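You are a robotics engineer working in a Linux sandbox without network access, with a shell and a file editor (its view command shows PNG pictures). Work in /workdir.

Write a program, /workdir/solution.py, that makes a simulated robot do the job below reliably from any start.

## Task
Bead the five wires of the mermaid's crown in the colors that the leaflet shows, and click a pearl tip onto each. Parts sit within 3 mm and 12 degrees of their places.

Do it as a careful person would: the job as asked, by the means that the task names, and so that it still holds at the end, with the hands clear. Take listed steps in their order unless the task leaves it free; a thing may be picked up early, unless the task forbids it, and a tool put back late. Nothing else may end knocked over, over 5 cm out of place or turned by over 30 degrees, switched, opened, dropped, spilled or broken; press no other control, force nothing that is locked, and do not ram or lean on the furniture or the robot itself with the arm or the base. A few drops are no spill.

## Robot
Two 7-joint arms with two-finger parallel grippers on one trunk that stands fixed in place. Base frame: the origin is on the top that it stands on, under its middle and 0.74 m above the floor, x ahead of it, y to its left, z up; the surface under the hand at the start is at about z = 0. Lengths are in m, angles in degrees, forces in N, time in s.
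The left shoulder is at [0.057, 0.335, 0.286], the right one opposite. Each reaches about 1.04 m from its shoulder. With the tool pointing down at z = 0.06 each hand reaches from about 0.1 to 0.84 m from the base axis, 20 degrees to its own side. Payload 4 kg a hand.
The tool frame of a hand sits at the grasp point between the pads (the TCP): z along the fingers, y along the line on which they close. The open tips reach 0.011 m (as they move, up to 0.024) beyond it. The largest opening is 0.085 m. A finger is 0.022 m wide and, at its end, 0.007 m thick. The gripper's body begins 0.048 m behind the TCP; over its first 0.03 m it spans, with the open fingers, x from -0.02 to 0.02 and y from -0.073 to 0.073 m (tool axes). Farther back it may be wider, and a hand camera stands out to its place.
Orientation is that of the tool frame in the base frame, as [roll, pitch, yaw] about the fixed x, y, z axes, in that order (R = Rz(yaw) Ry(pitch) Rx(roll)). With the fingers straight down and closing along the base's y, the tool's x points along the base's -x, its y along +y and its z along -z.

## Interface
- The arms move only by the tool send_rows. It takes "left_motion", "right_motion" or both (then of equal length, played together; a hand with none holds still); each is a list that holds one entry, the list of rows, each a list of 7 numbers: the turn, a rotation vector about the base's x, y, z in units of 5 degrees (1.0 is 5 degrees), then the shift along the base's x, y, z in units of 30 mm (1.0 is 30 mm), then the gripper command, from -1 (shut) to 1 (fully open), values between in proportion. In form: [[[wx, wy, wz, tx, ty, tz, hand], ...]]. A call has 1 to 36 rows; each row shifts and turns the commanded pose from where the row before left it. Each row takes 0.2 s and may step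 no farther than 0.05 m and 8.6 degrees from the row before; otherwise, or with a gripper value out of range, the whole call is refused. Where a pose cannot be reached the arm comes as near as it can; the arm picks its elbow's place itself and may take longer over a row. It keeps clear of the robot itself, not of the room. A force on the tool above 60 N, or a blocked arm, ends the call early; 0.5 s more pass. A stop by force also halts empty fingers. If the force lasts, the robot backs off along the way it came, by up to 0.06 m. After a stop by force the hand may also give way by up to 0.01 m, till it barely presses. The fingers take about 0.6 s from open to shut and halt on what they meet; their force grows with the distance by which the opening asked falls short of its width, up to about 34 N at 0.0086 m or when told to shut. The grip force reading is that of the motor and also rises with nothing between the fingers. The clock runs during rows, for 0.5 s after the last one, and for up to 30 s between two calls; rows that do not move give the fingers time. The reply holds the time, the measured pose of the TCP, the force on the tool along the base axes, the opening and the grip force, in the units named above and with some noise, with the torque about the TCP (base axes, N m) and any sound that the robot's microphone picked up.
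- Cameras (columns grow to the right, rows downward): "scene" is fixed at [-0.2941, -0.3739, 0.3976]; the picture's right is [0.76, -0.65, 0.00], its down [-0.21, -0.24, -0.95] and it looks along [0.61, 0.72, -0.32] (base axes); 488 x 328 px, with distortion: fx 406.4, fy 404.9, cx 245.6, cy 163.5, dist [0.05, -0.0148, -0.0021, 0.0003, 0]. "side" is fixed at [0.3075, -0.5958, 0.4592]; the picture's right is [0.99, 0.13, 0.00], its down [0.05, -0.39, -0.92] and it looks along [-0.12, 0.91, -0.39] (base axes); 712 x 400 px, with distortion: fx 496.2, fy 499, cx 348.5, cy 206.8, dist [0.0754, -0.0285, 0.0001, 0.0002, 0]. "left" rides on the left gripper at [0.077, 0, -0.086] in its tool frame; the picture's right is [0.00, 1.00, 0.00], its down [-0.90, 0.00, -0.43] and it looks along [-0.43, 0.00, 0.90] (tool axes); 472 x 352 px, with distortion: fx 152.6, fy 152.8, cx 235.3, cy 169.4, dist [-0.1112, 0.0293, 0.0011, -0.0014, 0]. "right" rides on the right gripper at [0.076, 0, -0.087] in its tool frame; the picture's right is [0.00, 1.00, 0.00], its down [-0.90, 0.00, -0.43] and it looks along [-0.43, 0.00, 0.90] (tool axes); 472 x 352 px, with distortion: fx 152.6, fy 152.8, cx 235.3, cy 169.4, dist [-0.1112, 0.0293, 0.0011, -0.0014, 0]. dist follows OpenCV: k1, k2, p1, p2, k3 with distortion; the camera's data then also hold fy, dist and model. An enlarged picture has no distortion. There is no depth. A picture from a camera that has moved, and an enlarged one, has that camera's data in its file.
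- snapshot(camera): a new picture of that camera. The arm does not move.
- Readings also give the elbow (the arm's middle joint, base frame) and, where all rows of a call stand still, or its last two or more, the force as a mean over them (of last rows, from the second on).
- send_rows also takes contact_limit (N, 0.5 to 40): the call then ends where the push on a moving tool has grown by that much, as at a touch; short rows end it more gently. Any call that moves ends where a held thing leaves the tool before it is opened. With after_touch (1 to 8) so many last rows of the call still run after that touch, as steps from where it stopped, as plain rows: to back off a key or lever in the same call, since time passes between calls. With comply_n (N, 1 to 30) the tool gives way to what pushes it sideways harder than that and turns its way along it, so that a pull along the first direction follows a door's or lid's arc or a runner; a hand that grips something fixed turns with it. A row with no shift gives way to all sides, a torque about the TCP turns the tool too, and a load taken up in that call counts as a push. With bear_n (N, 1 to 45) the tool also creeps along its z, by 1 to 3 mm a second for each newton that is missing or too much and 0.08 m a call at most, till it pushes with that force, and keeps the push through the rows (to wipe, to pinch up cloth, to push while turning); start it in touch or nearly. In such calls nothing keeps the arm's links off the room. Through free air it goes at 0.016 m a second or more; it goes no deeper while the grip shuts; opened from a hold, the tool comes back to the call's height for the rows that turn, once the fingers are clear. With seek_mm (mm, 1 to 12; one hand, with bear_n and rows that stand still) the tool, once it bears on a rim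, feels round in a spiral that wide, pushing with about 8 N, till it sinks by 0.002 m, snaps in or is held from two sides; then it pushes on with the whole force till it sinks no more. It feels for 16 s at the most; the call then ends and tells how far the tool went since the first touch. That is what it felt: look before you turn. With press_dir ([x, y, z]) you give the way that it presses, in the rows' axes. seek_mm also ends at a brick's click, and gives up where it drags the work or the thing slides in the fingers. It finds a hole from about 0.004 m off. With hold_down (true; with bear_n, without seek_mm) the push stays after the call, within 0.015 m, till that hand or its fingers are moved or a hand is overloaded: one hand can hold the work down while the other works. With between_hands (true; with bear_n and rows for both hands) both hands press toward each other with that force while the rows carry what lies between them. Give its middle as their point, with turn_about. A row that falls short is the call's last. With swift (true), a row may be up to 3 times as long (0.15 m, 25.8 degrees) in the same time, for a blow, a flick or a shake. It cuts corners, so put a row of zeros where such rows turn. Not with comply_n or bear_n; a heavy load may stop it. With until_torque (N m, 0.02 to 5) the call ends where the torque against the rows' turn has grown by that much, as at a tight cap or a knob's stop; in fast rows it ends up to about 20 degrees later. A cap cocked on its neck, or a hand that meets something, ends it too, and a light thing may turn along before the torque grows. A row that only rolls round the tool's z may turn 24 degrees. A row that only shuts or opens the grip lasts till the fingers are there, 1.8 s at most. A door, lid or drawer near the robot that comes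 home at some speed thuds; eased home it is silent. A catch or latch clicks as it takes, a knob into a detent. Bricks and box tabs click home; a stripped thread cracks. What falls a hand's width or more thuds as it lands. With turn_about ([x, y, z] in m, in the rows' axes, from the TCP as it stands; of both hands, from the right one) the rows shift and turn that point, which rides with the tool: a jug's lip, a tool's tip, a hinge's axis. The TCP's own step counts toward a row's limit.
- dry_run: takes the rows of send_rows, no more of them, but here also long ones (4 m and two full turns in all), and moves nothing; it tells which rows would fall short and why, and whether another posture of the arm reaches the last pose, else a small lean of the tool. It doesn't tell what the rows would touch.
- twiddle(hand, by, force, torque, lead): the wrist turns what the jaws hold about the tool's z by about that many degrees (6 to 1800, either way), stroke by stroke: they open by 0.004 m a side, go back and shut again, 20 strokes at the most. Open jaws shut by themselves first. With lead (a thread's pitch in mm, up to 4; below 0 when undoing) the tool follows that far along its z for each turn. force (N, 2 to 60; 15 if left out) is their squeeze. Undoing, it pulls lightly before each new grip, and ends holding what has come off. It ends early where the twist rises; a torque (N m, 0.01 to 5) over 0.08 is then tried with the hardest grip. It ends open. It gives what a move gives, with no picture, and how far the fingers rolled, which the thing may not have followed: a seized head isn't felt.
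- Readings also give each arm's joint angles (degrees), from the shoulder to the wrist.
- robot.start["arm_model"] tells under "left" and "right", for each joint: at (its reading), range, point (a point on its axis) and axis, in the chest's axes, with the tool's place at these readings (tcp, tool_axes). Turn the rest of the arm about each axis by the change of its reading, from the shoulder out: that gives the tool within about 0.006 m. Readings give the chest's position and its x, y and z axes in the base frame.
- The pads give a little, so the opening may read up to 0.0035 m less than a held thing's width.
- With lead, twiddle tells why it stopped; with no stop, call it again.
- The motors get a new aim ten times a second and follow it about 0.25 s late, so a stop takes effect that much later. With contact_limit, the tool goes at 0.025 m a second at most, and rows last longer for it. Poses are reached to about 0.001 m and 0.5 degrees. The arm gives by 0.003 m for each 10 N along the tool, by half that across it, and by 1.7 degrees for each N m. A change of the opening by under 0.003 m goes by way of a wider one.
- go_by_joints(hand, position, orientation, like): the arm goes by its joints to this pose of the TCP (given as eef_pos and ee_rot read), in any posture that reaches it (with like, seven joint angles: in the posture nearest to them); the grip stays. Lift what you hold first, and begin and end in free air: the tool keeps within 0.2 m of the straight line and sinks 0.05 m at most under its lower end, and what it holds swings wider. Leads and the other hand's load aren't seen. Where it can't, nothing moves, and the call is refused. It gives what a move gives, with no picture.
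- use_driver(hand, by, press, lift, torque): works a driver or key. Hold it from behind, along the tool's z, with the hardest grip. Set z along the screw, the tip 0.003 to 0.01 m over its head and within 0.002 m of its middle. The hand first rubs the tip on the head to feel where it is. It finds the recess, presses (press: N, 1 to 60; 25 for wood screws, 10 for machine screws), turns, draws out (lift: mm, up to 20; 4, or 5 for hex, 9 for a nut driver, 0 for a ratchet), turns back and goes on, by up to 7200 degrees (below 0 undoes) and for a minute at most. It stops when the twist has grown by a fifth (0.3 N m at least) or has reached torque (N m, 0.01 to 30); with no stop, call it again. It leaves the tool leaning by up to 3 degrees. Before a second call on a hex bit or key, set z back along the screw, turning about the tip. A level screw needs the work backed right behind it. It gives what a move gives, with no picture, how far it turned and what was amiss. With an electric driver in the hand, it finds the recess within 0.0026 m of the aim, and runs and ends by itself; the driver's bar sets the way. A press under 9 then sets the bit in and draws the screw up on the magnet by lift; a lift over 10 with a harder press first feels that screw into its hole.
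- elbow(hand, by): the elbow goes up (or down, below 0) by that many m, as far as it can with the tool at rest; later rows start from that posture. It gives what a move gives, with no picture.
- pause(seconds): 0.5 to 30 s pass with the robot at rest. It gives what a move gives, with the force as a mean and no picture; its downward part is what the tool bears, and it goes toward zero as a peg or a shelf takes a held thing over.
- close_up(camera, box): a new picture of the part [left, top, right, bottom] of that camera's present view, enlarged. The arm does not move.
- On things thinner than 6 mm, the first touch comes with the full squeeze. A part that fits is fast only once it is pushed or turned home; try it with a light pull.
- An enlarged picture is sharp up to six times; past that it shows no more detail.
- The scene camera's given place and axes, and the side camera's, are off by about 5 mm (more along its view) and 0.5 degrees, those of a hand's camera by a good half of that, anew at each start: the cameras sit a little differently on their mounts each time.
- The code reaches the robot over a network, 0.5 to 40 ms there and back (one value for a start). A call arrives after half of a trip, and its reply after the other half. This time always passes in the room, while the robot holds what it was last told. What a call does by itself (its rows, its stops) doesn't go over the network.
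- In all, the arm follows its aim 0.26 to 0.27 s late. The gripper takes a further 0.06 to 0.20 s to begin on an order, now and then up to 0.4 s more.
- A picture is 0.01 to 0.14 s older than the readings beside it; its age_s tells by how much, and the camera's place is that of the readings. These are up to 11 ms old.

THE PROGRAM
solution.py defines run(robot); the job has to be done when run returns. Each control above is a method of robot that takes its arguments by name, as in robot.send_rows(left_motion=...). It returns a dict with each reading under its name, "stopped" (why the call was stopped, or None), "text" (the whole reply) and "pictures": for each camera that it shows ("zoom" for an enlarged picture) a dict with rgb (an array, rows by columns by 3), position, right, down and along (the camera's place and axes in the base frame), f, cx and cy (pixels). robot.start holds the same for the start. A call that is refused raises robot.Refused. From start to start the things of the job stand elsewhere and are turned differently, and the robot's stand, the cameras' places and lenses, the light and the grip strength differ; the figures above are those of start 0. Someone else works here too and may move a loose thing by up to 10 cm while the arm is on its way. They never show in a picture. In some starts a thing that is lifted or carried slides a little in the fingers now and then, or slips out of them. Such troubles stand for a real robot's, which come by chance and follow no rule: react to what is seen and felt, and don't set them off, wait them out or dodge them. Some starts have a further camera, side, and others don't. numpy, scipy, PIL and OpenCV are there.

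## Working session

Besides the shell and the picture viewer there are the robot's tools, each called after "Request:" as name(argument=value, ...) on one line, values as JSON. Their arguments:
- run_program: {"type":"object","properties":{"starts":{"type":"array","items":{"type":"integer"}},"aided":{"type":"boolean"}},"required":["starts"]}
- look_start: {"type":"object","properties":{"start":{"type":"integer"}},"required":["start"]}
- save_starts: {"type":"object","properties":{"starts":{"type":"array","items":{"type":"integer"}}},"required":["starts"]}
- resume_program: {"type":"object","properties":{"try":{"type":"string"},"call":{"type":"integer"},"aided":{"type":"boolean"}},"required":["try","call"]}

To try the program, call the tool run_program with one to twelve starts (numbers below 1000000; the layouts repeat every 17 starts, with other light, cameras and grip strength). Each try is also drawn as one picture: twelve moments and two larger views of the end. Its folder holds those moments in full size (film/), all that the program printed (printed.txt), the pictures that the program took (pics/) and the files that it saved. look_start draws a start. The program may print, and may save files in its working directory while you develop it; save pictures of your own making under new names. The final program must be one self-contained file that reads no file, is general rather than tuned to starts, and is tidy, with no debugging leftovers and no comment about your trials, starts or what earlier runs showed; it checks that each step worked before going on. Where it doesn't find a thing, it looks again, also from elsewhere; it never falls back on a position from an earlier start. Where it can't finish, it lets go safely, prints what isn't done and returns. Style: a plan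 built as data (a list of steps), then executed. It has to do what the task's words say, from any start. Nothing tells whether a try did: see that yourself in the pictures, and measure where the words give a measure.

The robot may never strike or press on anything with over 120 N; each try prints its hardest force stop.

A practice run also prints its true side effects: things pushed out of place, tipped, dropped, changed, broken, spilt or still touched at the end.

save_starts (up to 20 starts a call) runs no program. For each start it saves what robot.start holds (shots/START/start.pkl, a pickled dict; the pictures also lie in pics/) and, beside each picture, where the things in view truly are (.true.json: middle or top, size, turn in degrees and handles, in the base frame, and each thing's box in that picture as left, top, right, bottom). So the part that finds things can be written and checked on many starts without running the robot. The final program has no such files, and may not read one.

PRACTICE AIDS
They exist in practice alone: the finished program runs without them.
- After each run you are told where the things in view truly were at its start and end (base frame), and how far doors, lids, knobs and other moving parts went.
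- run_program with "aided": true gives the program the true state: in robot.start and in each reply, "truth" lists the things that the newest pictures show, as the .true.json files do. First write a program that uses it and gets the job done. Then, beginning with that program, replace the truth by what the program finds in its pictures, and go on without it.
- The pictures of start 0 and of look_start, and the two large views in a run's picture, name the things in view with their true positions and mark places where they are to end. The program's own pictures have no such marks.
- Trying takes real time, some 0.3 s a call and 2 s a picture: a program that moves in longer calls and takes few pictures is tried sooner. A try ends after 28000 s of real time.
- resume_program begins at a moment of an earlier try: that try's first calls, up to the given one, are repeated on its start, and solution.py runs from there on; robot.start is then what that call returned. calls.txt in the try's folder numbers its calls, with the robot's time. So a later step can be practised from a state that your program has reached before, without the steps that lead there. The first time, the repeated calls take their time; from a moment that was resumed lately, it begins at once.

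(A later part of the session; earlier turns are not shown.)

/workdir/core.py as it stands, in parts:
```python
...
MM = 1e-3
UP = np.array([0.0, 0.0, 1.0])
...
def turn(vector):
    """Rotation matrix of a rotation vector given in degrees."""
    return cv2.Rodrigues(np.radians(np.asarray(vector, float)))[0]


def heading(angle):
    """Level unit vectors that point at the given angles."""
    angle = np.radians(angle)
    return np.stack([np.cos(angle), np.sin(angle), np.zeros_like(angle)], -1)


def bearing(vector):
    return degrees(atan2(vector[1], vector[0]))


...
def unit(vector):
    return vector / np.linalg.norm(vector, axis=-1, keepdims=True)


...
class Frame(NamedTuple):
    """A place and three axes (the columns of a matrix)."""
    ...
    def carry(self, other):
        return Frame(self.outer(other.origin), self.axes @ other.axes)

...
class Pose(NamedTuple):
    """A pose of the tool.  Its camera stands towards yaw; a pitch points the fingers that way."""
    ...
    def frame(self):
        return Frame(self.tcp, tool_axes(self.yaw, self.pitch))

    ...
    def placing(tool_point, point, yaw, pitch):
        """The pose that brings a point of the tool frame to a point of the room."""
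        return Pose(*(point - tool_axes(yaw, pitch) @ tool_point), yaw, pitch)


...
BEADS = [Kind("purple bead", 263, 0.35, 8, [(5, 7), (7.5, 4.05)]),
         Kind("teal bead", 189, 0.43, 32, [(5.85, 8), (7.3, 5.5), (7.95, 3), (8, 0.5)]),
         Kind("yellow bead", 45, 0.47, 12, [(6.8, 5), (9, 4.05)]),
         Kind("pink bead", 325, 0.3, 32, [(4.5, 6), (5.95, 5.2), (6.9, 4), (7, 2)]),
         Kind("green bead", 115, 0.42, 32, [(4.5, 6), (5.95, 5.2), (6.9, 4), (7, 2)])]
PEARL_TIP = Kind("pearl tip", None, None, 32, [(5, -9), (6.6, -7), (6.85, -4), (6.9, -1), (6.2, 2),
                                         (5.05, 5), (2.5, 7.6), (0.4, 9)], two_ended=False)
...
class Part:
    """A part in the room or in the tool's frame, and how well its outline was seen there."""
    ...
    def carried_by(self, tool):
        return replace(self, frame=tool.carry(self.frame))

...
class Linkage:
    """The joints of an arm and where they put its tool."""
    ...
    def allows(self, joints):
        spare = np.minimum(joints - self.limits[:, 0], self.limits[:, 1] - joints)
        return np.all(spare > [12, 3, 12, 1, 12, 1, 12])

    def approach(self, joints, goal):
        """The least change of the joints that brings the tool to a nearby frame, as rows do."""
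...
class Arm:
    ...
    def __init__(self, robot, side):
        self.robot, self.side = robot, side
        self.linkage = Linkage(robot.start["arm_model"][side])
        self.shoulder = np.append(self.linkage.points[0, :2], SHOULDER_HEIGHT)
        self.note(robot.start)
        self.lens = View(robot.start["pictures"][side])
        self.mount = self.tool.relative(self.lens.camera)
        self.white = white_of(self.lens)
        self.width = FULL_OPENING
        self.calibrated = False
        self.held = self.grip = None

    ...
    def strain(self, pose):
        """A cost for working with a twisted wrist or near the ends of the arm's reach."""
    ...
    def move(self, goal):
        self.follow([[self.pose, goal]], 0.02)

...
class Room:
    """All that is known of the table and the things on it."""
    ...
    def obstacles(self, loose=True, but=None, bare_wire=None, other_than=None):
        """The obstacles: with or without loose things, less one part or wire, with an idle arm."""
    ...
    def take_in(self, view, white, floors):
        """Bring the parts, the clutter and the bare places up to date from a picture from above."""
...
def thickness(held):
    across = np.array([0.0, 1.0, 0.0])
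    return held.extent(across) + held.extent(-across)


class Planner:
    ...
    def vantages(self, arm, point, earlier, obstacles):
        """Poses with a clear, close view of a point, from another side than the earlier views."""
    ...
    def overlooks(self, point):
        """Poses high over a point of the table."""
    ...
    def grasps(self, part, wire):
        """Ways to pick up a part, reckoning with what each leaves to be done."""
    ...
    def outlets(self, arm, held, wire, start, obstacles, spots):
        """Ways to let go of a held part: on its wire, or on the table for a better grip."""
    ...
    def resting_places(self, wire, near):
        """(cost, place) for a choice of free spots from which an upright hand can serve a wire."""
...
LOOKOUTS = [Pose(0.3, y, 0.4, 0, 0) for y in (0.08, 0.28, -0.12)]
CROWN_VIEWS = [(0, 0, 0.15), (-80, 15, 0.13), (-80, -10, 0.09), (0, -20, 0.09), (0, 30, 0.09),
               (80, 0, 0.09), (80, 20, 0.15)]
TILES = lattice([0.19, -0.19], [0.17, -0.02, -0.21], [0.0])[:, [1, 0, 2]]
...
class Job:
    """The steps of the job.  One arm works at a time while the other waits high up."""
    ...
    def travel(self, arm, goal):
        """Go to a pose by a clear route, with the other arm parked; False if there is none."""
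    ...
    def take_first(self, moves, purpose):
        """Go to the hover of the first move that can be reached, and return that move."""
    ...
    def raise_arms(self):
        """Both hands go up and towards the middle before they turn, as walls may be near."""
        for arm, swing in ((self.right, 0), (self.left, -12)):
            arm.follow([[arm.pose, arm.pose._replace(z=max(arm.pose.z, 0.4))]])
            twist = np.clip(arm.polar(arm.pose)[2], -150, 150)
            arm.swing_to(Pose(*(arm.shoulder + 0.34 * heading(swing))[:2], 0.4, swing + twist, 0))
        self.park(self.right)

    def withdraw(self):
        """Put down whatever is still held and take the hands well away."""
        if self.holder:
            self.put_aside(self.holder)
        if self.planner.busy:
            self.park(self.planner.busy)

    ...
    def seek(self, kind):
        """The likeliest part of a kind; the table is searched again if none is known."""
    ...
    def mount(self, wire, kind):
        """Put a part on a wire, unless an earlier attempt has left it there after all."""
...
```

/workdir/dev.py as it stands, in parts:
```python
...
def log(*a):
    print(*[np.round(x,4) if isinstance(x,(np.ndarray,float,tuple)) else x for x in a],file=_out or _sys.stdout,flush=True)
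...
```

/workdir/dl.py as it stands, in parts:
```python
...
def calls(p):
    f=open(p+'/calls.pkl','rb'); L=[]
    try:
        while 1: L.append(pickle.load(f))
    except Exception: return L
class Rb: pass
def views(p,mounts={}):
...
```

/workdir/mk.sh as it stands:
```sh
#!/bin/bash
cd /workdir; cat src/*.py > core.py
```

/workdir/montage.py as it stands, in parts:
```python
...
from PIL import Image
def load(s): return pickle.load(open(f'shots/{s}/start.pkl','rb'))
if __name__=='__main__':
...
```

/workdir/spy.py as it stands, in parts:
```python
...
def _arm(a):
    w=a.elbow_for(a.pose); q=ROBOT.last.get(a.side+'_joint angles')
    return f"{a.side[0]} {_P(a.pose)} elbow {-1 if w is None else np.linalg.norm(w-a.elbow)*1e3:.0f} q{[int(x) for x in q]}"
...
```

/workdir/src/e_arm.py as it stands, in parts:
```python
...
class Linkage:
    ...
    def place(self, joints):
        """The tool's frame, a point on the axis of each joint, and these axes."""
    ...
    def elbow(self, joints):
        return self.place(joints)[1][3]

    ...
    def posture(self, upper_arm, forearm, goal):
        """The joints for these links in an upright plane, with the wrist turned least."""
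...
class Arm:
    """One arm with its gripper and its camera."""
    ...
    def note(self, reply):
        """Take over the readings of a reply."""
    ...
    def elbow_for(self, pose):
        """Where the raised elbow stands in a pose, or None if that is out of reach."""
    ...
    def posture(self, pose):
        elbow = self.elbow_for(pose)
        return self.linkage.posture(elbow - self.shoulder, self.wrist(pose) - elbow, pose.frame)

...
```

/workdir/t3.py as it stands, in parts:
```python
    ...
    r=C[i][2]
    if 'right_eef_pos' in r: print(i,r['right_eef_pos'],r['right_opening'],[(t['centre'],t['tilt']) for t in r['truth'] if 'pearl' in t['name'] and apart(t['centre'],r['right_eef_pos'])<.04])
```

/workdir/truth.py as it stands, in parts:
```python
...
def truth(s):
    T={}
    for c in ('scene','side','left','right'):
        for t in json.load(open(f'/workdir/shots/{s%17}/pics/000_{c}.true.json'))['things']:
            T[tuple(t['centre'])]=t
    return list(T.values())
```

```bash
cd /workdir; cat src/h_job.py; cat t_plan.py t_plan2.py dl.py truth.py
```

```text
# ---------------------------------------------------------------- doing the job

LOOKOUTS = [Pose(0.3, y, 0.4, 0, 0) for y in (0.08, 0.28, -0.12)]
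CROWN_VIEWS = [(0, 0, 0.15), (-80, 15, 0.13), (-80, -10, 0.09), (0, -20, 0.09), (0, 30, 0.09),
               (80, 0, 0.09), (80, 20, 0.15)]
TILES = lattice([0.19, -0.19], [0.17, -0.02, -0.21], [0.0])[:, [1, 0, 2]]
PROBES = np.array([(0, 0), (0, 0), (-1.6, 0), (1.6, 0), (0, 1.6), (0, -1.6), (3, 0), (-3, 0)]) * MM


class Job:
    """The steps of the job.  One arm works at a time while the other waits high up."""

    def __init__(self, robot):
        self.arms = self.left, self.right = Arm(robot, "left"), Arm(robot, "right")
        self.room = Room(self.arms)
        self.planner = Planner(self.room)
        self.pattern, self.doubts, self.last_place = [], [], None

    @property
    def holder(self):
        return next((arm for arm in self.arms if arm.held), None)

    # ---- getting about

    def travel(self, arm, goal):
        """Go to a pose by a clear route, with the other arm parked; False if there is none."""
        if self.planner.busy not in (None, arm):
            self.park(self.planner.busy)
        self.planner.busy = arm
        obstacles = self.room.obstacles(other_than=arm)
        for legs in obstacles.hops(arm, arm.pose, goal)[:2]:
            if obstacles.joints_after(arm, arm.joints, legs, 0.07) is not None and arm.can_follow(legs):
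                arm.follow(legs)
                return True
        up, down = obstacles.leap(arm, goal) or (None, None)
        if down is None:
            return False
        if up:
            arm.follow(up)
        try:
            arm.swing_to(down[0][0])
        except arm.robot.Refused:
            return False
        if not arm.can_follow(down):
            return False
        arm.follow(down)
        return True

    def take_first(self, moves, purpose):
        """Go to the hover of the first move that can be reached, and return that move."""
        for move in islice(moves, 12):
            if not move.arm.held:
                move.arm.width = move.width
            if self.travel(move.arm, move.hover):
                return move
        raise Mishap(f"there is no clear way to {purpose}")

    def park(self, arm):
        self.planner.busy = arm
        for swing in (-12, -25) if arm is self.left else (0, 12):
            if self.travel(arm, Pose(*(arm.shoulder + 0.36 * heading(swing))[:2], 0.66, swing, 45)):
                self.planner.busy = None
                return
        raise Mishap(f"the {arm.side} arm finds no way back")

    def raise_arms(self):
        """Both hands go up and towards the middle before they turn, as walls may be near."""
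        for arm, swing in ((self.right, 0), (self.left, -12)):
            arm.follow([[arm.pose, arm.pose._replace(z=max(arm.pose.z, 0.4))]])
            twist = np.clip(arm.polar(arm.pose)[2], -150, 150)
            arm.swing_to(Pose(*(arm.shoulder + 0.34 * heading(swing))[:2], 0.4, swing + twist, 0))
        self.park(self.right)

    def withdraw(self):
        """Put down whatever is still held and take the hands well away."""
        if self.holder:
            self.put_aside(self.holder)
        if self.planner.busy:
            self.park(self.planner.busy)

    # ---- finding things

    def calibrate(self, arm, near):
        """Measure the crown from several sides, which also sets the arm's camera right."""
        middle = np.array([near[0], near[1], 0.05])
        between_pads = np.array([0, 0, 17 * MM])
        sight, views = unit(between_pads - arm.mount.origin), []
        for twist, pitch, far in CROWN_VIEWS:
            pose = Pose.placing(between_pads + far * sight, middle, bearing(middle - arm.shoulder) + twist, pitch)
            if arm.strain(pose) < np.inf and self.travel(arm, pose):
                views.append(arm.look(middle, (0.13 + far) / 0.06))
        found = measure_crown(views, middle) if len(views) > 2 else None
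        if found and found.score > 0.6:
            self.room.crown = found.frame
            arm.mount, arm.calibrated = arm.mount.nudged(found.mount_change), True
        return arm.calibrated

    def find_crown(self):
        views = []
        for lookout in LOOKOUTS:
            if self.travel(self.left, lookout):
                views.append(self.left.look_wide())
                near = spot_crown(views)
                if near is not None:
                    self.room.wall = find_wall(views[-1], near) or self.room.wall
                    self.room.leaflet = find_leaflet(views[-1], near).frame
                    if self.calibrate(self.left, near):
                        return
        raise Mishap("the crown is not to be seen")

    def view_leaflet(self, aside):
        """Find the leaflet and the wall; returns a view of the leaflet, or None."""
        crown = self.room.crown.origin
        if not self.travel(self.left, Pose(crown[0] + 0.05, crown[1] - 0.03 + aside, 0.38, 0, 25)):
            return None
        wide = self.left.look_wide()
        self.room.wall = find_wall(wide, crown) or self.room.wall
        found = find_leaflet(wide, crown)
        close = self.left.look(found.frame.outer([0, PANEL[1], 0]), 2.0)
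        found = refine_leaflet([wide, close], found.frame)
        if found.score < 0.4:
            return None
        self.room.leaflet = found.frame
        return close

    def read_leaflet(self):
        for aside in (0.0, -0.05, 0.05):
            view = self.view_leaflet(aside)
            if view:
                leaflet = self.room.leaflet
                views = [self.left.look(panel_points(leaflet, panel, 0.01).mean((0, 1)), 4.0) if aside else view
                         for panel in BEAD_PANELS]
                self.pattern = read_pattern([new_beads(view, leaflet, panel)
                                             for view, panel in zip(views, BEAD_PANELS)])
                if self.pattern:
                    return
        raise Mishap("the leaflet cannot be read")

    def survey(self, point, floors=(0.0, STAND_HEIGHT, CUSHION_HEIGHT)):
        """Look down on the table round a point and note what lies there."""
        arm = self.take_first(self.planner.overlooks(point), "look over the table").arm
        for aside in (-0.1, 0.1):
            self.room.take_in(arm.look(np.array([point[0], point[1] + aside, 0]), 4.5), arm.white, floors)

    def survey_table(self):
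        for tile in TILES:
            if tile[1] < 0 and not (self.right.calibrated or self.calibrate(self.right, self.room.crown.origin)):
                raise Mishap("the right hand's camera does not see the crown")
            self.survey(self.room.crown.origin + tile, floors=[0.0])

    def seek(self, kind):
        """The likeliest part of a kind; the table is searched again if none is known."""
        def doubts(part):
            return sum(apart(part.middle, place) < 0.012 for place in self.doubts)

        def trust(part):
            arm = self.planner.busy
            return part.score - 0.2 * doubts(part) - (0.4 * apart(part.middle, arm.shoulder) if arm else 0)

        shifts = [(0, 0, 0), (0.08, 0.09, 0), (-0.07, -0.09, 0)]
        places = (self.room.crown.origin + shift + tile for shift in shifts for tile in TILES)
        while not (known := [part for part in self.room.parts if part.kind is kind and doubts(part) < 4]):
            place = next(places, None)
            if place is None:
                raise Trouble(f"no {kind.name} is to be found")
            with suppress(Mishap):
                self.survey(place)
        return max(known, key=trust)

    def look_closely(self, arm, point, earlier, obstacles):
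        self.take_first(self.planner.vantages(arm, point, earlier, obstacles), "look closely")
        return arm.look(point)

    def inspect(self, arm, part):
        """Measure a loose part from two sides, or three if that leaves doubt."""
        obstacles, views = self.room.obstacles(but=part), []
        for enough in (np.inf, 0.55, 0.42):
            views.append(self.look_closely(arm, part.middle, views, obstacles))
            if len(views) > 1:
                found = measure_part(views, part)
                coloured = [kind_by_colour(view, found.middle, arm.white) is part.kind for view in views]
                if found.score > enough and any(coloured):
                    part.frame = found.frame
                    return
                if found.score < 0.3:
                    break
        raise Mishap(f"the {part.kind.name} is not where it was")

    def check_hold(self, arm):
        found = measure_held(arm.look(arm.tool.outer(arm.held.middle)), arm.tool, arm.held)
        if found.score < 0.33:
            raise Mishap(f"the {found.kind.name} does not show between the fingertips")
        arm.held = found

    def check_crown(self, arm, point):
        view = arm.look(point, 3.0)
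        view.cover(arm.own_bulk())
        self.room.crown = track_crown(view, self.room.crown, self.room.stacks) or self.room.crown

    def sits_on(self, wire, kind):
        """Whether a part is seen on a wire, right on top of those that were there before."""
        arm, views = self.planner.busy, []
        shifts = lattice(span(1.5 * MM, 0.5 * MM), span(1.5 * MM, 0.5 * MM), span(1.5 * MM, 0.5 * MM))
        while len(views) < 3:
            middle = self.room.on_wire(wire, self.room.stack_height(wire) + kind.height / 2)
            if views or apart(arm.pose, middle) > 0.03:
                self.take_first(self.planner.vantages(arm, middle, views, self.room.obstacles(bare_wire=wire)),
                                "look at the wire")
                self.check_crown(arm, middle)
                middle = self.room.on_wire(wire, self.room.stack_height(wire) + kind.height / 2)
            views.append(arm.look(middle))
            found = settle_part(views[-1:], Part(kind, Frame(middle, np.eye(3))), shifts, [0.5 * MM] * 3 + [3, 3, 10])
            if found.score > 0.42 and kind_by_colour(views[-1], found.middle, arm.white) is kind:
                return True
        return False

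    # ---- handling parts

    def fetch(self, kind, wire):
        """Pick up a part of a kind; returns the arm that holds it."""
        part = self.seek(kind)
        self.last_place = part.middle
        self.doubts.append(part.middle)
        likely = next(self.planner.grasps(part, wire), None)
        handy = min(self.arms, key=lambda arm: abs(apart(arm.shoulder, part.middle) - 0.4))
        self.inspect(likely.arm if likely else handy, part)
        grasp = self.take_first(self.planner.grasps(part, wire), f"the {kind.name}")
        arm = grasp.arm
        self.planner.failed_grasps.append(grasp.pose)
        arm.settle(grasp.hover)
        if arm.feel_towards(grasp.pose, 4):
            arm.move(arm.pose.raised(MM))
            if arm.pose.z - grasp.pose.z > MAT_HEIGHT + 2 * MM:
                raise Mishap(f"the fingers met something on the way to the {kind.name}")
        middle = arm.tool.inner(part.middle) * [1, 0, 1]
        arm.set_width(0)
        if abs(arm.opening - thickness(grasp.held)) > 3 * MM:
            arm.set_width(max(grasp.width, arm.opening + 4 * MM))
            raise Mishap(f"the fingers did not close on the {kind.name}")
        self.room.parts.remove(part)
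        arm.held, arm.grip = Part(kind, Frame(middle, grasp.held.frame.axes)), arm.opening
        arm.move(grasp.hover)
        self.doubts.pop()
        self.planner.failed_grasps.pop()
        return arm

    def bring(self, arm, wire):
        """Carry the held part over its wire, or over a free spot if it needs a better grip."""
        spots = self.planner.resting_places(wire, arm.pose)
        for _ in range(5):
            self.check_hold(arm)
            end = self.room.on_wire(wire, WIRE_LENGTHS[wire])
            if np.linalg.norm(arm.tool.outer(arm.held.middle) - end) < HEADROOM + 0.025:
                self.check_crown(arm, end)
            outlets = self.planner.outlets(arm, arm.held, wire, arm.pose, self.room.obstacles(), spots)
            move = next(outlets, None)
            if move and arm.pose.remoteness(move.hover) < 0.016:
                return move
            self.take_first(chain([move] if move else [], outlets), f"put down the {arm.held.kind.name}")
        raise Mishap(f"the {arm.held.kind.name} does not keep still in the fingers")

    def let_go(self, move):
        """Open the fingers and go back up; returns the part as it was left."""
        arm = move.arm
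        part, arm.held, arm.grip = arm.held.carried_by(arm.tool), None, None
        self.last_place = part.middle
        arm.set_width(move.width)
        arm.move(arm.pose._replace(z=max(move.hover.z - 8 * MM, arm.pose.z + 0.03)))
        return part

    def set_down(self, move):
        arm = move.arm
        arm.settle(move.hover)
        if not arm.feel_towards(move.pose.raised(8 * MM), 3, 4 * MM):
            arm.feel_towards(move.pose.raised(-2 * MM), 3, 1.2 * MM)
        part = self.let_go(move)
        self.room.parts.append(replace(part, score=2.0) if part.tilt > 30
                               else Part(part.kind, Frame(part.middle, np.eye(3)), 2.0))

    def put_aside(self, arm):
        """Empty the hand just over a free spot, also if the part is wedged higher up in it."""
        spots = self.planner.resting_places(len(WIRE_FEET) // 2, arm.pose)
        moves = self.planner.set_downs(arm, arm.held, arm.pose, spots)
        self.set_down(self.take_first(cheapest_first(moves, self.room.obstacles().tightness), "a free spot"))

    @staticmethod
    def slide_on(move):
        """Lower a bead along its wire; False if it meets the wire's end instead."""
        move.arm.feel_towards(move.pose, 6)
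        return move.arm.pose.z < move.hover.z - HEADROOM - 7 * MM

    @staticmethod
    def click_on(move):
        """Press a pearl tip onto its wire; True if it clicks or goes all the way home."""
        arm = move.arm
        for force in (14, 24):
            arm.feel_towards(move.pose.raised(-18 * MM), force, 1.5 * MM)
            if "snap" in arm.report:
                return True
            if not arm.stopped or arm.pose.z > move.pose.z + WIRE_END - 1.5 * MM:
                return False
        return abs(arm.pose.z - move.pose.z) < 2 * MM

    def put_on(self, move, probe):
        """Put the held part on its wire, a little to one side if asked; False if it does not go on."""
        arm = move.arm
        aside = turn([0, 0, move.pose.yaw]) @ [*probe, 0]
        go_on = self.click_on if arm.held.kind is PEARL_TIP else self.slide_on
        arm.settle(move.hover.shifted(aside).raised(7 * MM - HEADROOM))
        try:
            if not go_on(move._replace(pose=move.pose.shifted(aside))):
                arm.move(arm.pose._replace(z=move.hover.z))
                return False
        except Mishap as mishap:
            print(f"On the wire, {mishap}.")
        self.let_go(move)
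        return True

    def deliver(self, wire, kind):
        """Get a part to its wire, by way of the table if it needs another grip or the other hand."""
        for _ in range(4):
            arm = self.holder or self.fetch(kind, wire)
            for probe in PROBES:
                move = self.bring(arm, wire)
                if not move.onto_wire:
                    self.set_down(move)
                    break
                if self.put_on(move, probe):
                    return
            else:
                raise Mishap(f"the {kind.name} does not go onto wire {wire + 1}")
        raise Mishap(f"the {kind.name} is not to be had in a good grip")

    def mount(self, wire, kind):
        """Put a part on a wire, unless an earlier attempt has left it there after all."""
        left_there = self.last_place is not None and apart(self.last_place, self.room.on_wire(wire, 0)) < 0.02
        if not (left_there and self.sits_on(wire, kind)):
            self.deliver(wire, kind)
            if not self.sits_on(wire, kind):
                raise Mishap(f"the {kind.name} is not on wire {wire + 1}")
        self.room.stacks[wire].append(kind)
        self.last_place = None

    def recover(self):
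        """After a mishap: get the fingers clear and empty, and see anew what lies where."""
        arm, place = self.planner.busy, self.last_place
        if arm and arm.held:
            place = self.last_place = arm.tool.outer(arm.held.middle)
        if arm and arm.pose.z < 0.12:
            arm.move(arm.pose.raised(0.025))
        if self.holder:
            self.put_aside(self.holder)
            self.survey(self.last_place)
            self.last_place = place
        if place is not None:
            self.survey(place)
from t_leaf import *
from truth import truth
import time,sys
store=pickle.load(open('v/leaf.pkl','rb'))
COL={'purp':(200,0,160),'teal':(180,160,0),'yell':(0,200,240),'pink':(160,80,255),'gree':(0,170,0),'pear':(255,255,255)}
def draw(room,k=700):
    im=np.full((int(.72*k),int(1.4*k),3),120,np.uint8); px=lambda p:(int((0.8-p[1])*k),int((0.7-p[0])*k))
    g=room.obstacles(loose=False).gaps(TABLE)
    for p,c,b,gg in zip(TABLE,room.coloured,room.bare,g):
        col=(0,0,200) if c else (60,60,60) if gg<0 else (170,190,170) if b else None
        if col: cv2.circle(im,px(p),3,col,-1)
    for p in room.free_spots(): cv2.circle(im,px(p),2,(255,0,0),-1)
    for p in room.parts: cv2.circle(im,px(p.middle),6,COL[p.kind.name[:4]],-1); cv2.circle(im,px(p.middle),7,(0,0,0),1)
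    return im
def build(s):
    V,A,C=views(f'runs/009_start{s}',{'left':mount(s)}); T=[v for v in V if 4<v.zoom<4.4 and v.pose.z>0.3 and abs(v.pose.pitch)<5]
    c,LF,W=store[s]; room=Room((A['left'],A['right'])); room.crown=Frame(c,turn([0,0,171])); room.leaflet=LF; room.wall=W
    for a in room.arms: a.crown=room.crown
    for v in T: room.take_in(v,A[v.side].white)
    return room
if __name__=='__main__':
    ims=[]; R={}
    for s in (0,1,3,4,5,6,7,9,14,15):
        t=time.time(); room=build(s); R[s]=(room.parts,room.coloured,room.bare)
        print(s,round(time.time()-t,1),{k:sum(p.kind.name[:4]==k for p in room.parts) for k in COL},len(room.free_spots()),room.coloured.sum(),round(min(p.score for p in room.parts),2))
        if s in (0,3,7,14): ims.append(draw(room))
    sheet(ims,2)
from t_plan import *
import core
K={k.name:k for k in BEADS+[PEARL_TIP]}
PAT=[(0,0),(1,1),(2,2),(3,1),(4,0),(1,2),(2,1),(3,2),(1,0),(2,2),(3,0),(2,3)]
PAT=[(w,BEADS[k]) for w,k in PAT]+[(w,PEARL_TIP) for w in range(5)]
rng=np.random.default_rng(int(sys.argv[1]))
base={'A':build(0),'B':build(4),'3':build(3)}
def goto(room,a,pose):
    O=room.obstacles(); r=next(O.routes(a,pose),None)
    if not r: print('   noroute',a.side,np.round(a.pose,3),np.round(pose,3),np.round(a.polar(a.pose),2),np.round(a.polar(pose),2),[round(O.clearance(a,p,max(a.width,a.opening),a.held)*1e3,1) for p in (a.pose,a.pose.raised(.02),pose,pose.raised(.02))])
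    a.pose=pose; a.opening=a.width; return bool(r)
for s in map(int,sys.argv[2:]) if len(sys.argv)>2 else range(17):
    room=base['3' if s==3 else 'B' if s in(4,5,7,13,14) else 'A']; room.stacks=[[] for _ in range(5)]; P=Planner(room)
    room.parts=[p for p in room.parts if p.kind.name[:2]=='gr']+[Part(K[t['name']],Frame(np.array(t['centre']),turn(t['tilt']*heading(rng.uniform(0,360))) if t['tilt']>8 else np.eye(3))) for t in truth(s) if t['name'] in K]
    out=[]; t0=time.time()
    for w,k in PAT:
        c=[p for p in room.parts if p.kind is k]
        if not c: room.stacks[w].append(k); continue
        part=c[0]; o=f'{k.name[:2]}'
        for it in range(4):
            g=next(P.grasps(part,w),None)
            if not g: o+=f'!NOGRASP{part.middle[:2]}'; room.parts.remove(part); break
            a=g.arm; a.held=None; a.width=g.width
            if P.busy is not a: a.pose=Pose(0.4,0.26 if a.side=='left' else -0.33,0.66,0,45)
            P.busy=a; V=[]
            for n in range(2):
                m=next(P.vantages(a,part.middle,V,room.obstacles(but=part)),None)
                if not m: o+='!NOVANT'; break
                if not goto(room,a,m.pose): o+='!R1'
                v=Rb(); v.camera=m.pose.frame.carry(a.mount); V.append(v)
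            if not goto(room,a,g.hover): o+='!R2'
            room.parts.remove(part); a.held=g.held
            m=next(P.outlets(a,g.held,w,g.hover,room.obstacles(),P.resting_places(w,g.hover)))
            if not goto(room,a,m.hover): o+='!R3'
            o+=f'{a.side[0].upper()}{g.pose.pitch:.0f}'+('' if m.onto_wire else f'>{m.pose.pitch:.0f}T{g.held.carried_by(m.pose.frame).tilt:.0f}>')+(f'({g.cost:.1f})' if g.cost>3 else '')
            a.held=None
            if m.onto_wire: break
            q=g.held.carried_by(m.pose.frame); part=Part(k,Frame(q.middle*[1,1,0]+UP*k.height/2,np.eye(3)) if q.tilt<30 else q.frame); room.parts.append(part)
        room.stacks[w].append(k); out.append(o)
    print(s,f'{time.time()-t0:.0f}s',' '.join(out),flush=True)
import pickle
from core import *
np.set_printoptions(precision=4,suppress=True,linewidth=170)
def calls(p):
    f=open(p+'/calls.pkl','rb'); L=[]
    try:
        while 1: L.append(pickle.load(f))
    except Exception: return L
class Rb: pass
def views(p,mounts={}):
    C=calls(p); rb=Rb(); rb.start=C[0][2]; A={s:Arm(rb,s) for s in('left','right')}; out=[]
    for s,m in mounts.items(): A[s].mount=A[s].mount.nudged(m)
    for i,(n,k,r) in enumerate(C[1:],1):
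        if 'left_eef_pos' in r and n!='dry_run':
            for a in A.values(): a.note(r)
        if n in('close_up','snapshot'):
            a=A[k['camera']]; pic=r['pictures']['zoom' if n=='close_up' else a.side]
            v=View(pic,a.tool.carry(a.mount)); v.side=a.side; v.call=i; v.zoom=v.focal[0]/a.lens.focal[0]; v.pose=a.pose; v.tool=a.tool; v.opening=a.opening; out.append(v)
    return out,A,C
def bgr(v,k=1): return cv2.resize(np.ascontiguousarray(v.rgb[...,::-1]),None,fx=k,fy=k,interpolation=cv2.INTER_CUBIC if k>=1 else cv2.INTER_AREA)
def dots(im,uv,k=1,col=(0,0,255),r=1):
    for u in uv: cv2.circle(im,tuple(np.round((u+.5)*k-.5).astype(int)),r,col,-1)
    return im
def sheet(ims,cols,path='v/a.png'):
    h=max(i.shape[0] for i in ims); w=max(i.shape[1] for i in ims); W=np.zeros((h*((len(ims)+cols-1)//cols),w*cols,3),np.uint8)
    for n,i in enumerate(ims): W[n//cols*h:n//cols*h+i.shape[0],n%cols*w:n%cols*w+i.shape[1]]=i
    cv2.imwrite(path,W)
import json,numpy as np
def truth(s):
    T={}
    for c in ('scene','side','left','right'):
        for t in json.load(open(f'/workdir/shots/{s%17}/pics/000_{c}.true.json'))['things']:
            T[tuple(t['centre'])]=t
    return list(T.values())
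```

```bash
cd /workdir; ./mk.sh; cat t_leaf.py | head -30; cat > t8.py <<'E'
from dl import *
import sys
for run in ('012_start1','012_start4','012_start9'):
    C=calls('runs/'+run); rb=Rb(); rb.start=C[0][2]; A={s:Arm(rb,s) for s in('left','right')}
    D={s:[] for s in A}
    for n,k,r in C[1:]:
        if n=='send_rows':
            for s,a in A.items():
                if s+'_motion' in k:
                    a.note(r)
                    if a.elbow_for(a.pose) is None: continue
                    q=a.posture(a.pose); t=a.linkage.place(q)[0]
                    D[s].append((np.linalg.norm(t.origin-a.tool.origin),np.linalg.norm(a.linkage.elbow(q)-a.elbow_for(a.pose)),np.linalg.norm(a.linkage.elbow(a.joints)-a.elbow),*(q-a.joints)))
    for s in D:
        d=abs(np.array(D[s])); print(run,s,len(d),np.round(np.median(d,0),3),np.round(d.max(0),3))
print(A['left'].linkage.limits.T, A['left'].linkage.axes, A['right'].linkage.axes)
E
python t8.py
```

```text
from dl import *
import re
def mount(s):
    l=[l for l in open(f'runs/009_start{s}/out.txt') if l.startswith('fit')][0]; m=np.array(re.findall(r'\[(.*?)\]',l)[1].split(),float); return m*([1e-3]*3+[1]*3)
if __name__=='__main__':
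  ims=[]
  for s in (4,7):
    V,A,C=views(f'runs/009_start{s}',{'left':mount(s)})
    sift=cv2.SIFT_create(contrastThreshold=0.02); P=[]
    K=[sift.detectAndCompute(cv2.cvtColor(v.rgb,cv2.COLOR_RGB2GRAY),None) for v in V[:10]]
    for i,j in ((8,6),(8,7),(9,7),(9,6)):
        M=[m for m,n in cv2.BFMatcher().knnMatch(K[i][1],K[j][1],k=2) if m.distance<0.8*n.distance]
        for m in M:
            o=[V[i].camera.origin,V[j].camera.origin]; r=[unit(V[k].point_at(np.array(K[k][0][q].pt),0)-V[k].camera.origin) for k,q in ((i,m.queryIdx),(j,m.trainIdx))]
            t=np.linalg.lstsq(np.c_[r[0],-r[1]],o[1]-o[0],rcond=None)[0]; a,b=o[0]+t[0]*r[0],o[1]+t[1]*r[1]
            if np.linalg.norm(a-b)<0.002 and 0.02<a[2]<0.3: P.append((a+b)/2)
    P=np.array(P); w=np.ones(len(P))
    for k in range(20):
        c=np.linalg.lstsq(np.c_[P[:,:2],np.ones(len(P))]*w[:,None],P[:,2]*w,rcond=None)[0]; r=P[:,:2]@c[:2]+c[2]-P[:,2]; w=1/(1+(r/0.002)**2)
    yaw=bearing(c); inc=np.degrees(np.arctan(np.hypot(*c[:2]))); cy=V[8].pose.y; o=np.array([-(c[2]+c[1]*cy)/c[0],cy,0])
    print(len(P),np.median(abs(r)),yaw,inc,o)
    up=heading(yaw)*np.cos(np.radians(inc))+UP*np.sin(np.radians(inc)); right=heading(yaw-90)
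    u,w=np.meshgrid(np.arange(-0.24,0.24,0.0005),np.arange(0.31,-0.02,-0.0005)); X=o+u[...,None]*right+w[...,None]*up
    im=V[8].sample(np.ascontiguousarray(V[8].rgb[...,::-1]),V[8].project(X)); im=cv2.convertScaleAbs(im,alpha=1.5)
    for x in range(0,960,40): cv2.putText(im,str(x//2-240),(x,655),0,0.35,(0,0,255)); cv2.line(im,(x,635),(x,645),(0,0,255))
    for y in range(20,660,40): cv2.putText(im,str(310-y//2),(10,y),0,0.35,(0,0,255)); cv2.line(im,(0,y),(10,y),(0,0,255))
    ims.append(im)
  sheet(ims,2)
012_start1 left 119 [ 0.     0.006  0.002  9.785  0.527 12.154  0.349  6.987  0.332  7.487] [  0.      0.007   0.006  46.477  19.209  64.851   1.464  85.874  52.412 313.022]
012_start1 right 130 [ 0.     0.006  0.003  5.567  0.674 12.902  0.366 12.39   0.69   7.242] [ 0.     0.006  0.006 41.952  6.646 43.1    1.191 59.343 11.435 50.143]
012_start4 left 16 [ 0.     0.006  0.002  7.531  0.695 17.232  0.313 11.203  0.605  7.308] [ 0.     0.007  0.004 36.093  8.794 47.899  1.235 32.782  6.551 28.421]
012_start4 right 2 [ 0.     0.006  0.004 72.455  5.577 51.717  1.057 25.36   7.08  21.798] [ 0.     0.006  0.005 75.485  7.368 80.504  1.527 43.32  13.279 32.821]
012_start9 left 267 [ 0.     0.006  0.002 11.55   1.546 16.053  0.476  9.701  6.01  11.336] [ 0.     0.007  0.006 74.275 17.598 68.968  1.715 46.554 23.395 53.074]
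012_start9 right 229 [  0.      0.006   0.003 168.012 101.949 147.194   0.657  27.411   4.296  16.782] [  0.      0.007   0.006 181.794 141.276 176.489   1.373 166.784 172.404 170.46 ]
[[-175. -126. -175.    2. -175. -117. -175.]
 [ 175.  126.  175.  145.  175.  117.  175.]] [[ 0.      0.     -1.    ]
 [ 0.2885  0.9575  0.    ]
 [ 0.263  -0.0792  0.9615]
 [-0.34    0.9251  0.1693]
 [ 0.8936  0.3739 -0.2482]
 [-0.386   0.9225  0.    ]
 [ 0.0001  0.     -1.    ]] [[ 0.      0.      1.    ]
 [-0.6853  0.7283  0.    ]
 [-0.2038 -0.1917 -0.9601]
 [-0.6819  0.7314 -0.0013]
 [-0.7311 -0.6815  0.033 ]
 [-0.6819  0.7315  0.0001]
 [ 0.     -0.0001  1.    ]]
```

```bash
cd /workdir; cat > t_plan3.py <<'E'
from t_leaf import *
from truth import truth
import time,sys,copy
store=pickle.load(open('v/leaf.pkl','rb'))
K={k.name:k for k in BEADS+[PEARL_TIP]}
PAT=[(0,0),(1,1),(2,2),(3,1),(4,0),(1,2),(2,1),(3,2),(1,0),(2,2),(3,0),(2,3)]
PAT=[(w,BEADS[k]) for w,k in PAT]+[(w,PEARL_TIP) for w in range(5)]
class Fake:
    Refused=KeyError
    def __init__(s,start):
        s.start=start; s.L={a:Linkage(start['arm_model'][a]) for a in('left','right')}
        s.q={a:np.array(start[a+'_joint angles'],float) for a in s.L}; s.op={a:0.085 for a in s.L}; s.t=0; s.leaps=0; s.log=[]
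    def reply(s):
        r={'stopped':None,'text':''}
        for a,L in s.L.items():
            t,p,_=L.place(s.q[a]); r.update({a+'_eef_pos':t.origin,a+'_ee_rot':Rotation.from_matrix(t.axes).as_euler('xyz',degrees=True),a+'_opening':s.op[a],a+'_elbow':p[3],a+'_joint angles':s.q[a]})
        return r
    def dry_run(s,**k): return {'text':''}
    def send_rows(s,**k):
        for a,L in s.L.items():
            for row in k.get(a+'_motion',[[]])[0]:
                t=L.place(s.q[a])[0]; row=np.array(row)
                for h in (.5,1): s.q[a]=L.approach(s.q[a],Frame(t.origin+h*row[3:6]*.03,turn(h*row[:3]*5)@t.axes))
                s.op[a]=(row[6]+1)*.0425; s.t+=.2; s.log.append((a,s.q[a]))
        s.t+=.5
        return s.reply()
    def go_by_joints(s,hand,position,orientation,like):
        s.t+=1+abs(np.array(like)-s.q[hand]).max()/60; s.q[hand]=np.array(like); s.leaps+=1
        return s.reply()
def build(s):
    V,A,C=views(f'runs/009_start{s}',{'left':mount(s)}); T=[v for v in V if 4<v.zoom<4.4 and v.pose.z>0.3 and abs(v.pose.pitch)<5]
    c,LF,W=store[s]; room=Room((A['left'],A['right'])); room.crown=Frame(c,turn([0,0,171])); room.leaflet=LF; room.wall=W
    for v in T: room.take_in(v,A[v.side].white,[0.0])
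    return room
rng=np.random.default_rng(int(sys.argv[1]))
base={'A':build(0),'B':build(4),'3':build(3)}
import core
def tr(job,a,p):
    n=a.robot.leaps; ok=_tr(job,a,p)
    if not ok: job.note.append(f'NO{a.side[0]}{np.round(p,2)}')
    elif a.robot.leaps>n: job.note.append('^')
    return ok
_tr=Job.travel; Job.travel=tr
for s in map(int,sys.argv[2:]) if len(sys.argv)>2 else range(17):
    b=base['3' if s==3 else 'B' if s in(4,5,7,13,14) else 'A']
    rb=Fake(pickle.load(open(f'shots/{s}/start.pkl','rb'))); J=Job(rb); J.note=[]; room=J.room; P=J.planner
    def flush():
        o=''.join(J.note); J.note.clear(); return o
    t0=time.time(); J.raise_arms(); J.travel(J.left,LOOKOUTS[0]); out=['init'+flush()]
    room.leaflet,room.wall=b.leaflet,b.wall
    def cal(arm):
        middle=np.array([*b.crown.origin[:2],.05]); bp=np.array([0,0,17*MM]); sight=unit(bp-arm.mount.origin); n=0
        for twist,pitch,far in CROWN_VIEWS:
            pose=Pose.placing(bp+far*sight,middle,bearing(middle-arm.shoulder)+twist,pitch)
            n+=bool(arm.strain(pose)<np.inf and J.travel(arm,pose))
        arm.calibrated=True; room.crown=b.crown; out.append(f'cal{n}'+flush())
    cal(J.left); c=room.crown.origin; J.travel(J.left,Pose(c[0]+.05,c[1]-.03,.38,0,25))
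    for tile in TILES:
        if tile[1]<0 and not J.right.calibrated: cal(J.right)
        J.take_first(P.overlooks(c+tile),'x')
    out.append('survey'+flush()); room.coloured,room.bare=b.coloured,b.bare
    room.parts=[p for p in b.parts if p.kind.name[:2]=='gr']+[Part(K[t['name']],Frame(np.array(t['centre']),turn(t['tilt']*heading(rng.uniform(0,360))) if t['tilt']>8 else np.eye(3))) for t in truth(s) if t['name'] in K]
    for w,k in PAT:
        c=[p for p in room.parts if p.kind is k]
        if not c: room.stacks[w].append(k); continue
        part=J.seek(k); o=f'{k.name[:2]}'
        try:
          for it in range(4):
            g=next(P.grasps(part,w),None)
            if not g: o+=f'!NOGRASP{part.middle[:2]}'; room.parts.remove(part); break
            a=g.arm; V=[]
            for n in range(2):
                m=J.take_first(P.vantages(a,part.middle,V,room.obstacles(but=part)),'vant')
                v=Rb(); v.camera=m.pose.frame.carry(a.mount); V.append(v)
            g=J.take_first(P.grasps(part,w),'grasp'); a=g.arm; a.move(g.pose)
            room.parts.remove(part); a.held=g.held; a.width=thickness(g.held); a.move(g.hover)
            m=J.take_first(P.outlets(a,g.held,w,a.pose,room.obstacles(),P.resting_places(w,a.pose)),'outlet')
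            a.move(m.pose); a.held=None; a.width=m.width; a.move(m.hover)
            if not a.linkage.allows(a.joints): o+='!LIM'
            o+=flush()+f'{a.side[0].upper()}{g.pose.pitch:.0f}'+('' if m.onto_wire else f'>{m.pose.pitch:.0f}T{g.held.carried_by(m.pose.frame).tilt:.0f}>')+(f'({g.cost:.1f})' if g.cost>3 else '')
            if m.onto_wire: break
            q=g.held.carried_by(m.pose.frame); part=Part(k,Frame(q.middle*[1,1,0]+UP*k.height/2,np.eye(3)) if q.tilt<30 else q.frame,2.0); room.parts.append(part)
        except Mishap as e:
            o+=flush()+'!!'+str(e); a.held=None
            if part in room.parts: room.parts.remove(part)
        room.stacks[w].append(k); out.append(o)
    J.withdraw(); out.append('end'+flush())
    print(s,f'{time.time()-t0:.0f}s sim{rb.t:.0f}',' '.join(out),flush=True)
E
(timeout 550 python t_plan3.py 0 0 1 2 3 4 5 6 7 8 > v/p1.txt 2>&1 &) ; timeout 550 python t_plan3.py 0 9 10 11 12 13 14 15 16 > v/p2.txt 2>&1; sleep 20; cut -c1-700 v/p1.txt v/p2.txt
```

```text
0 56s sim465 init cal6 cal5^^^ survey puR0 teR0 yeR0 te^R-16 pu^R0 yeR0 te^^L-16 ye^R0 puL-8 yeL-8 puL0 pi^L-8 peR0 pe^R-15>62T11>(4.2)^R0 peR0 pe^^L0 end
1 42s sim456 init cal6 cal5^^^ survey puR0 teR0 yeR0 te^^NOl[ 0.27  0.18  0.12 45.   48.  ]NOl[ 0.27  0.18  0.12 45.   48.  ]L-40(4.6) pu^^R0 yeR0 te^^L-16 ye^R0 puR0 ye^R20 pu^L0 pi^L-8 peR0 peR0 peL-8 pe^L0 end^
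2 32s sim428 init cal6 cal5^^^ survey pu^^L0 te^R0 yeR-24(3.4) teR0 puR0 yeR0 te^L-16 yeL-32 puR16 yeR0 pu^^L0 piL-8 peL-40 pe^L-16 pe^L-8 peL0 end
3 20s sim438 init cal6^^ cal6^^ survey puR-8 teR0 yeR0 teR0 pu^^R0 yeR0 teR8 ye^^R0 puL0 ye^^R15 pu^^L0 piL0 peL-8 peL0 peL0 pe^^L0 end
4 23s sim431 init cal7^^ cal7^^^ survey puR-32 teR-8 ye^L0 teL0 puL-16 yeL-8 te^^L0 yeL0 puL0 ye^^R0 pu^L0 piL0 peR0 peL0 peL0 peL0 end
5 22s sim422 init cal7^^ cal7^^^ survey puR-16 teR0 ye^L0 teL0 puL-16 yeR0 teR0 yeL24 puL0 yeL0 pu^^L0 piL0 peL-8 peL0 peL0 peL0 end
6 23s sim444 init cal6 cal5^^^ survey puR0 teR0 yeR-8 te^^^L-8 pu^R0 yeR0 te^^L-16 ye^^L-24 pu^R0 yeR0 puR0 piR-24 peR0 pe^R-8 pe^L-8 peL0 end^
7 119s sim475 init cal7^^ cal7^^^ survey pu^^L8 teL0 yeL0 te^^L50(4.0) pu^R0 yeR-8 teR0 yeR0 puL0 yeL0 puL0 piL-24(3.3) pe^^R-8 peR0 peR0 peR0>-4T90>(5.8)^^R30>-42T18>(4.8)R0 end
8 50s sim464 init cal6 cal5^^^ survey pu^^L0 te^R-8 ye^R0 teR0 pu^R0 ye^^R-16 te^^L-16 ye^R-8 pu^^L-8 ye^R0 pu^^^L0 pi^L-8 pe^L-24 pe^R0 pe^R-8 peR0 end
9 71s sim434 init cal6 cal5^^^ survey puR-8 teR0 yeR-30 teR0 puR0 yeNOr[  0.2    0.02   0.06 104.75  25.  ]^R20 te^R0 yeR0 pu^^R8 yeL-16 puL0 pi^NOl[ 0.4  -0.03  0.05  7.12 60.  ]NOl[ 0.41 -0.03  0.05  7.12 55.  ]NOl[ 0.41 -0.03  0.05  7.12 60.  ]NOl[ 0.41 -0.03  0.05  7.12 55.  ]^^L50(3.9) pe^L-40 peL-16 peR0 peL0 end
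10 28s sim440 init cal6 cal5^^^ survey puR-8 teR16 yeR0 teR24 puR0 yeR0 te^^L-16 ye^R0 puR8 yeL-8 piR0 peR0 pe^NOr[  0.24   0.29   0.06 105.     0.  ]NOr[  0.24   0.29   0.06 120.     0.  ]NOr[  0.24   0.29   0.06 135.     0.  ]NOr[ 0.24  0.29  0.06 90.   -8.  ]NOr[  0.24   0.29   0.06 105.    -8.  ]R8 pe^^^L-8 peL-8 peL0 end
11 27s sim434 init cal6 cal5^^^ survey puR0 teR0 yeR-8 teR8 puR0 yeR0 te^^L-16 ye^R-8 puR0 yeL-8 pu^L-16 piR0 peR0 peR0 pe^^L-8 peL0 end
12 24s sim442 init cal6 cal5^^^ survey puR0 te^R0 yeR0 teR8 pu^R0 yeR0 te^^L-16 ye^R0 puR0 yeR10 pu^^L0 pi^R0 peR0 pe^^L-8 pe^L-8 peL0 end^
13 28s sim426 init cal7^^ cal7^^^ survey pu^^^NOl[  0.17  -0.37   0.06 240.    40.  ]NOl[  0.17  -0.37   0.06  60.   -40.  ]NOl[  0.17  -0.37   0.06 240.    40.  ]NOl[  0.17  -0.37   0.06 240.    40.  ]NOl[  0.17  -0.37   0.06  60.   -32.  ]NOl[  0.17  -0.37   0.06  60.   -40.  ]NOl[  0.17  -0.37   0.06  60.   -40.  ]NOl[  0.17  -0.37   0.06 240.    40.  ]NOl[  0.17  -0.37   0.06  60.   -40.  ]NOl[  0.17  -0.37   0.06  60.   -32.  ]!!there is no clear way to grasp te^^^R0 yeL-8 teL0 pu^^R0 yeR-8 teR-8 yeR0 puR0 ye^R8 pu^R0 piR0 peR0 peR0 peR0 peR8 end
14 37s sim430 init cal7^^ cal7^^^ survey pu^^NOl[  0.19  -0.33   0.09  15.   -30.  ]^L-24 teL0 yeL0 teL0 pu^^R60 yeL0 teL0 yeL0 puL0 yeL0 puL0 piL-8 peR0 peR0 peR0 peR0 end
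15 34s sim462 init cal6 cal5^^^ survey puR0 teR0 ye^^L-16 te^R0 puR0 yeR0 te^^^L-16 ye^R0 puR8 ye^^L-8 pu^L-16 pi^R0 pe^^R0 peR0 peR8 pe^^L0 end
16 172s sim615 init cal6 cal5^^^ survey puR0 teR0 yeR0 teR8 puR0 ye^R0 teL-16 yeR0 puR0 yeL-8 puL0 piR-24 peR-8 peR0 pe^^^^L-20>-18T90>(7.1)L-10>-10T90>(5.9)L-10>-10T90>(5.9)L-10>-10T90>(5.9) peL-10>-10T90>(5.9)^L-10>-10T90>(5.9)L-10>-10T90>(5.9)L-10>-10T90>(5.9) peL-10>-10T90>(5.9)L-10>-10T90>(5.9)L-10>-10T90>(5.9)L-10>-10T90>(5.9) end
```

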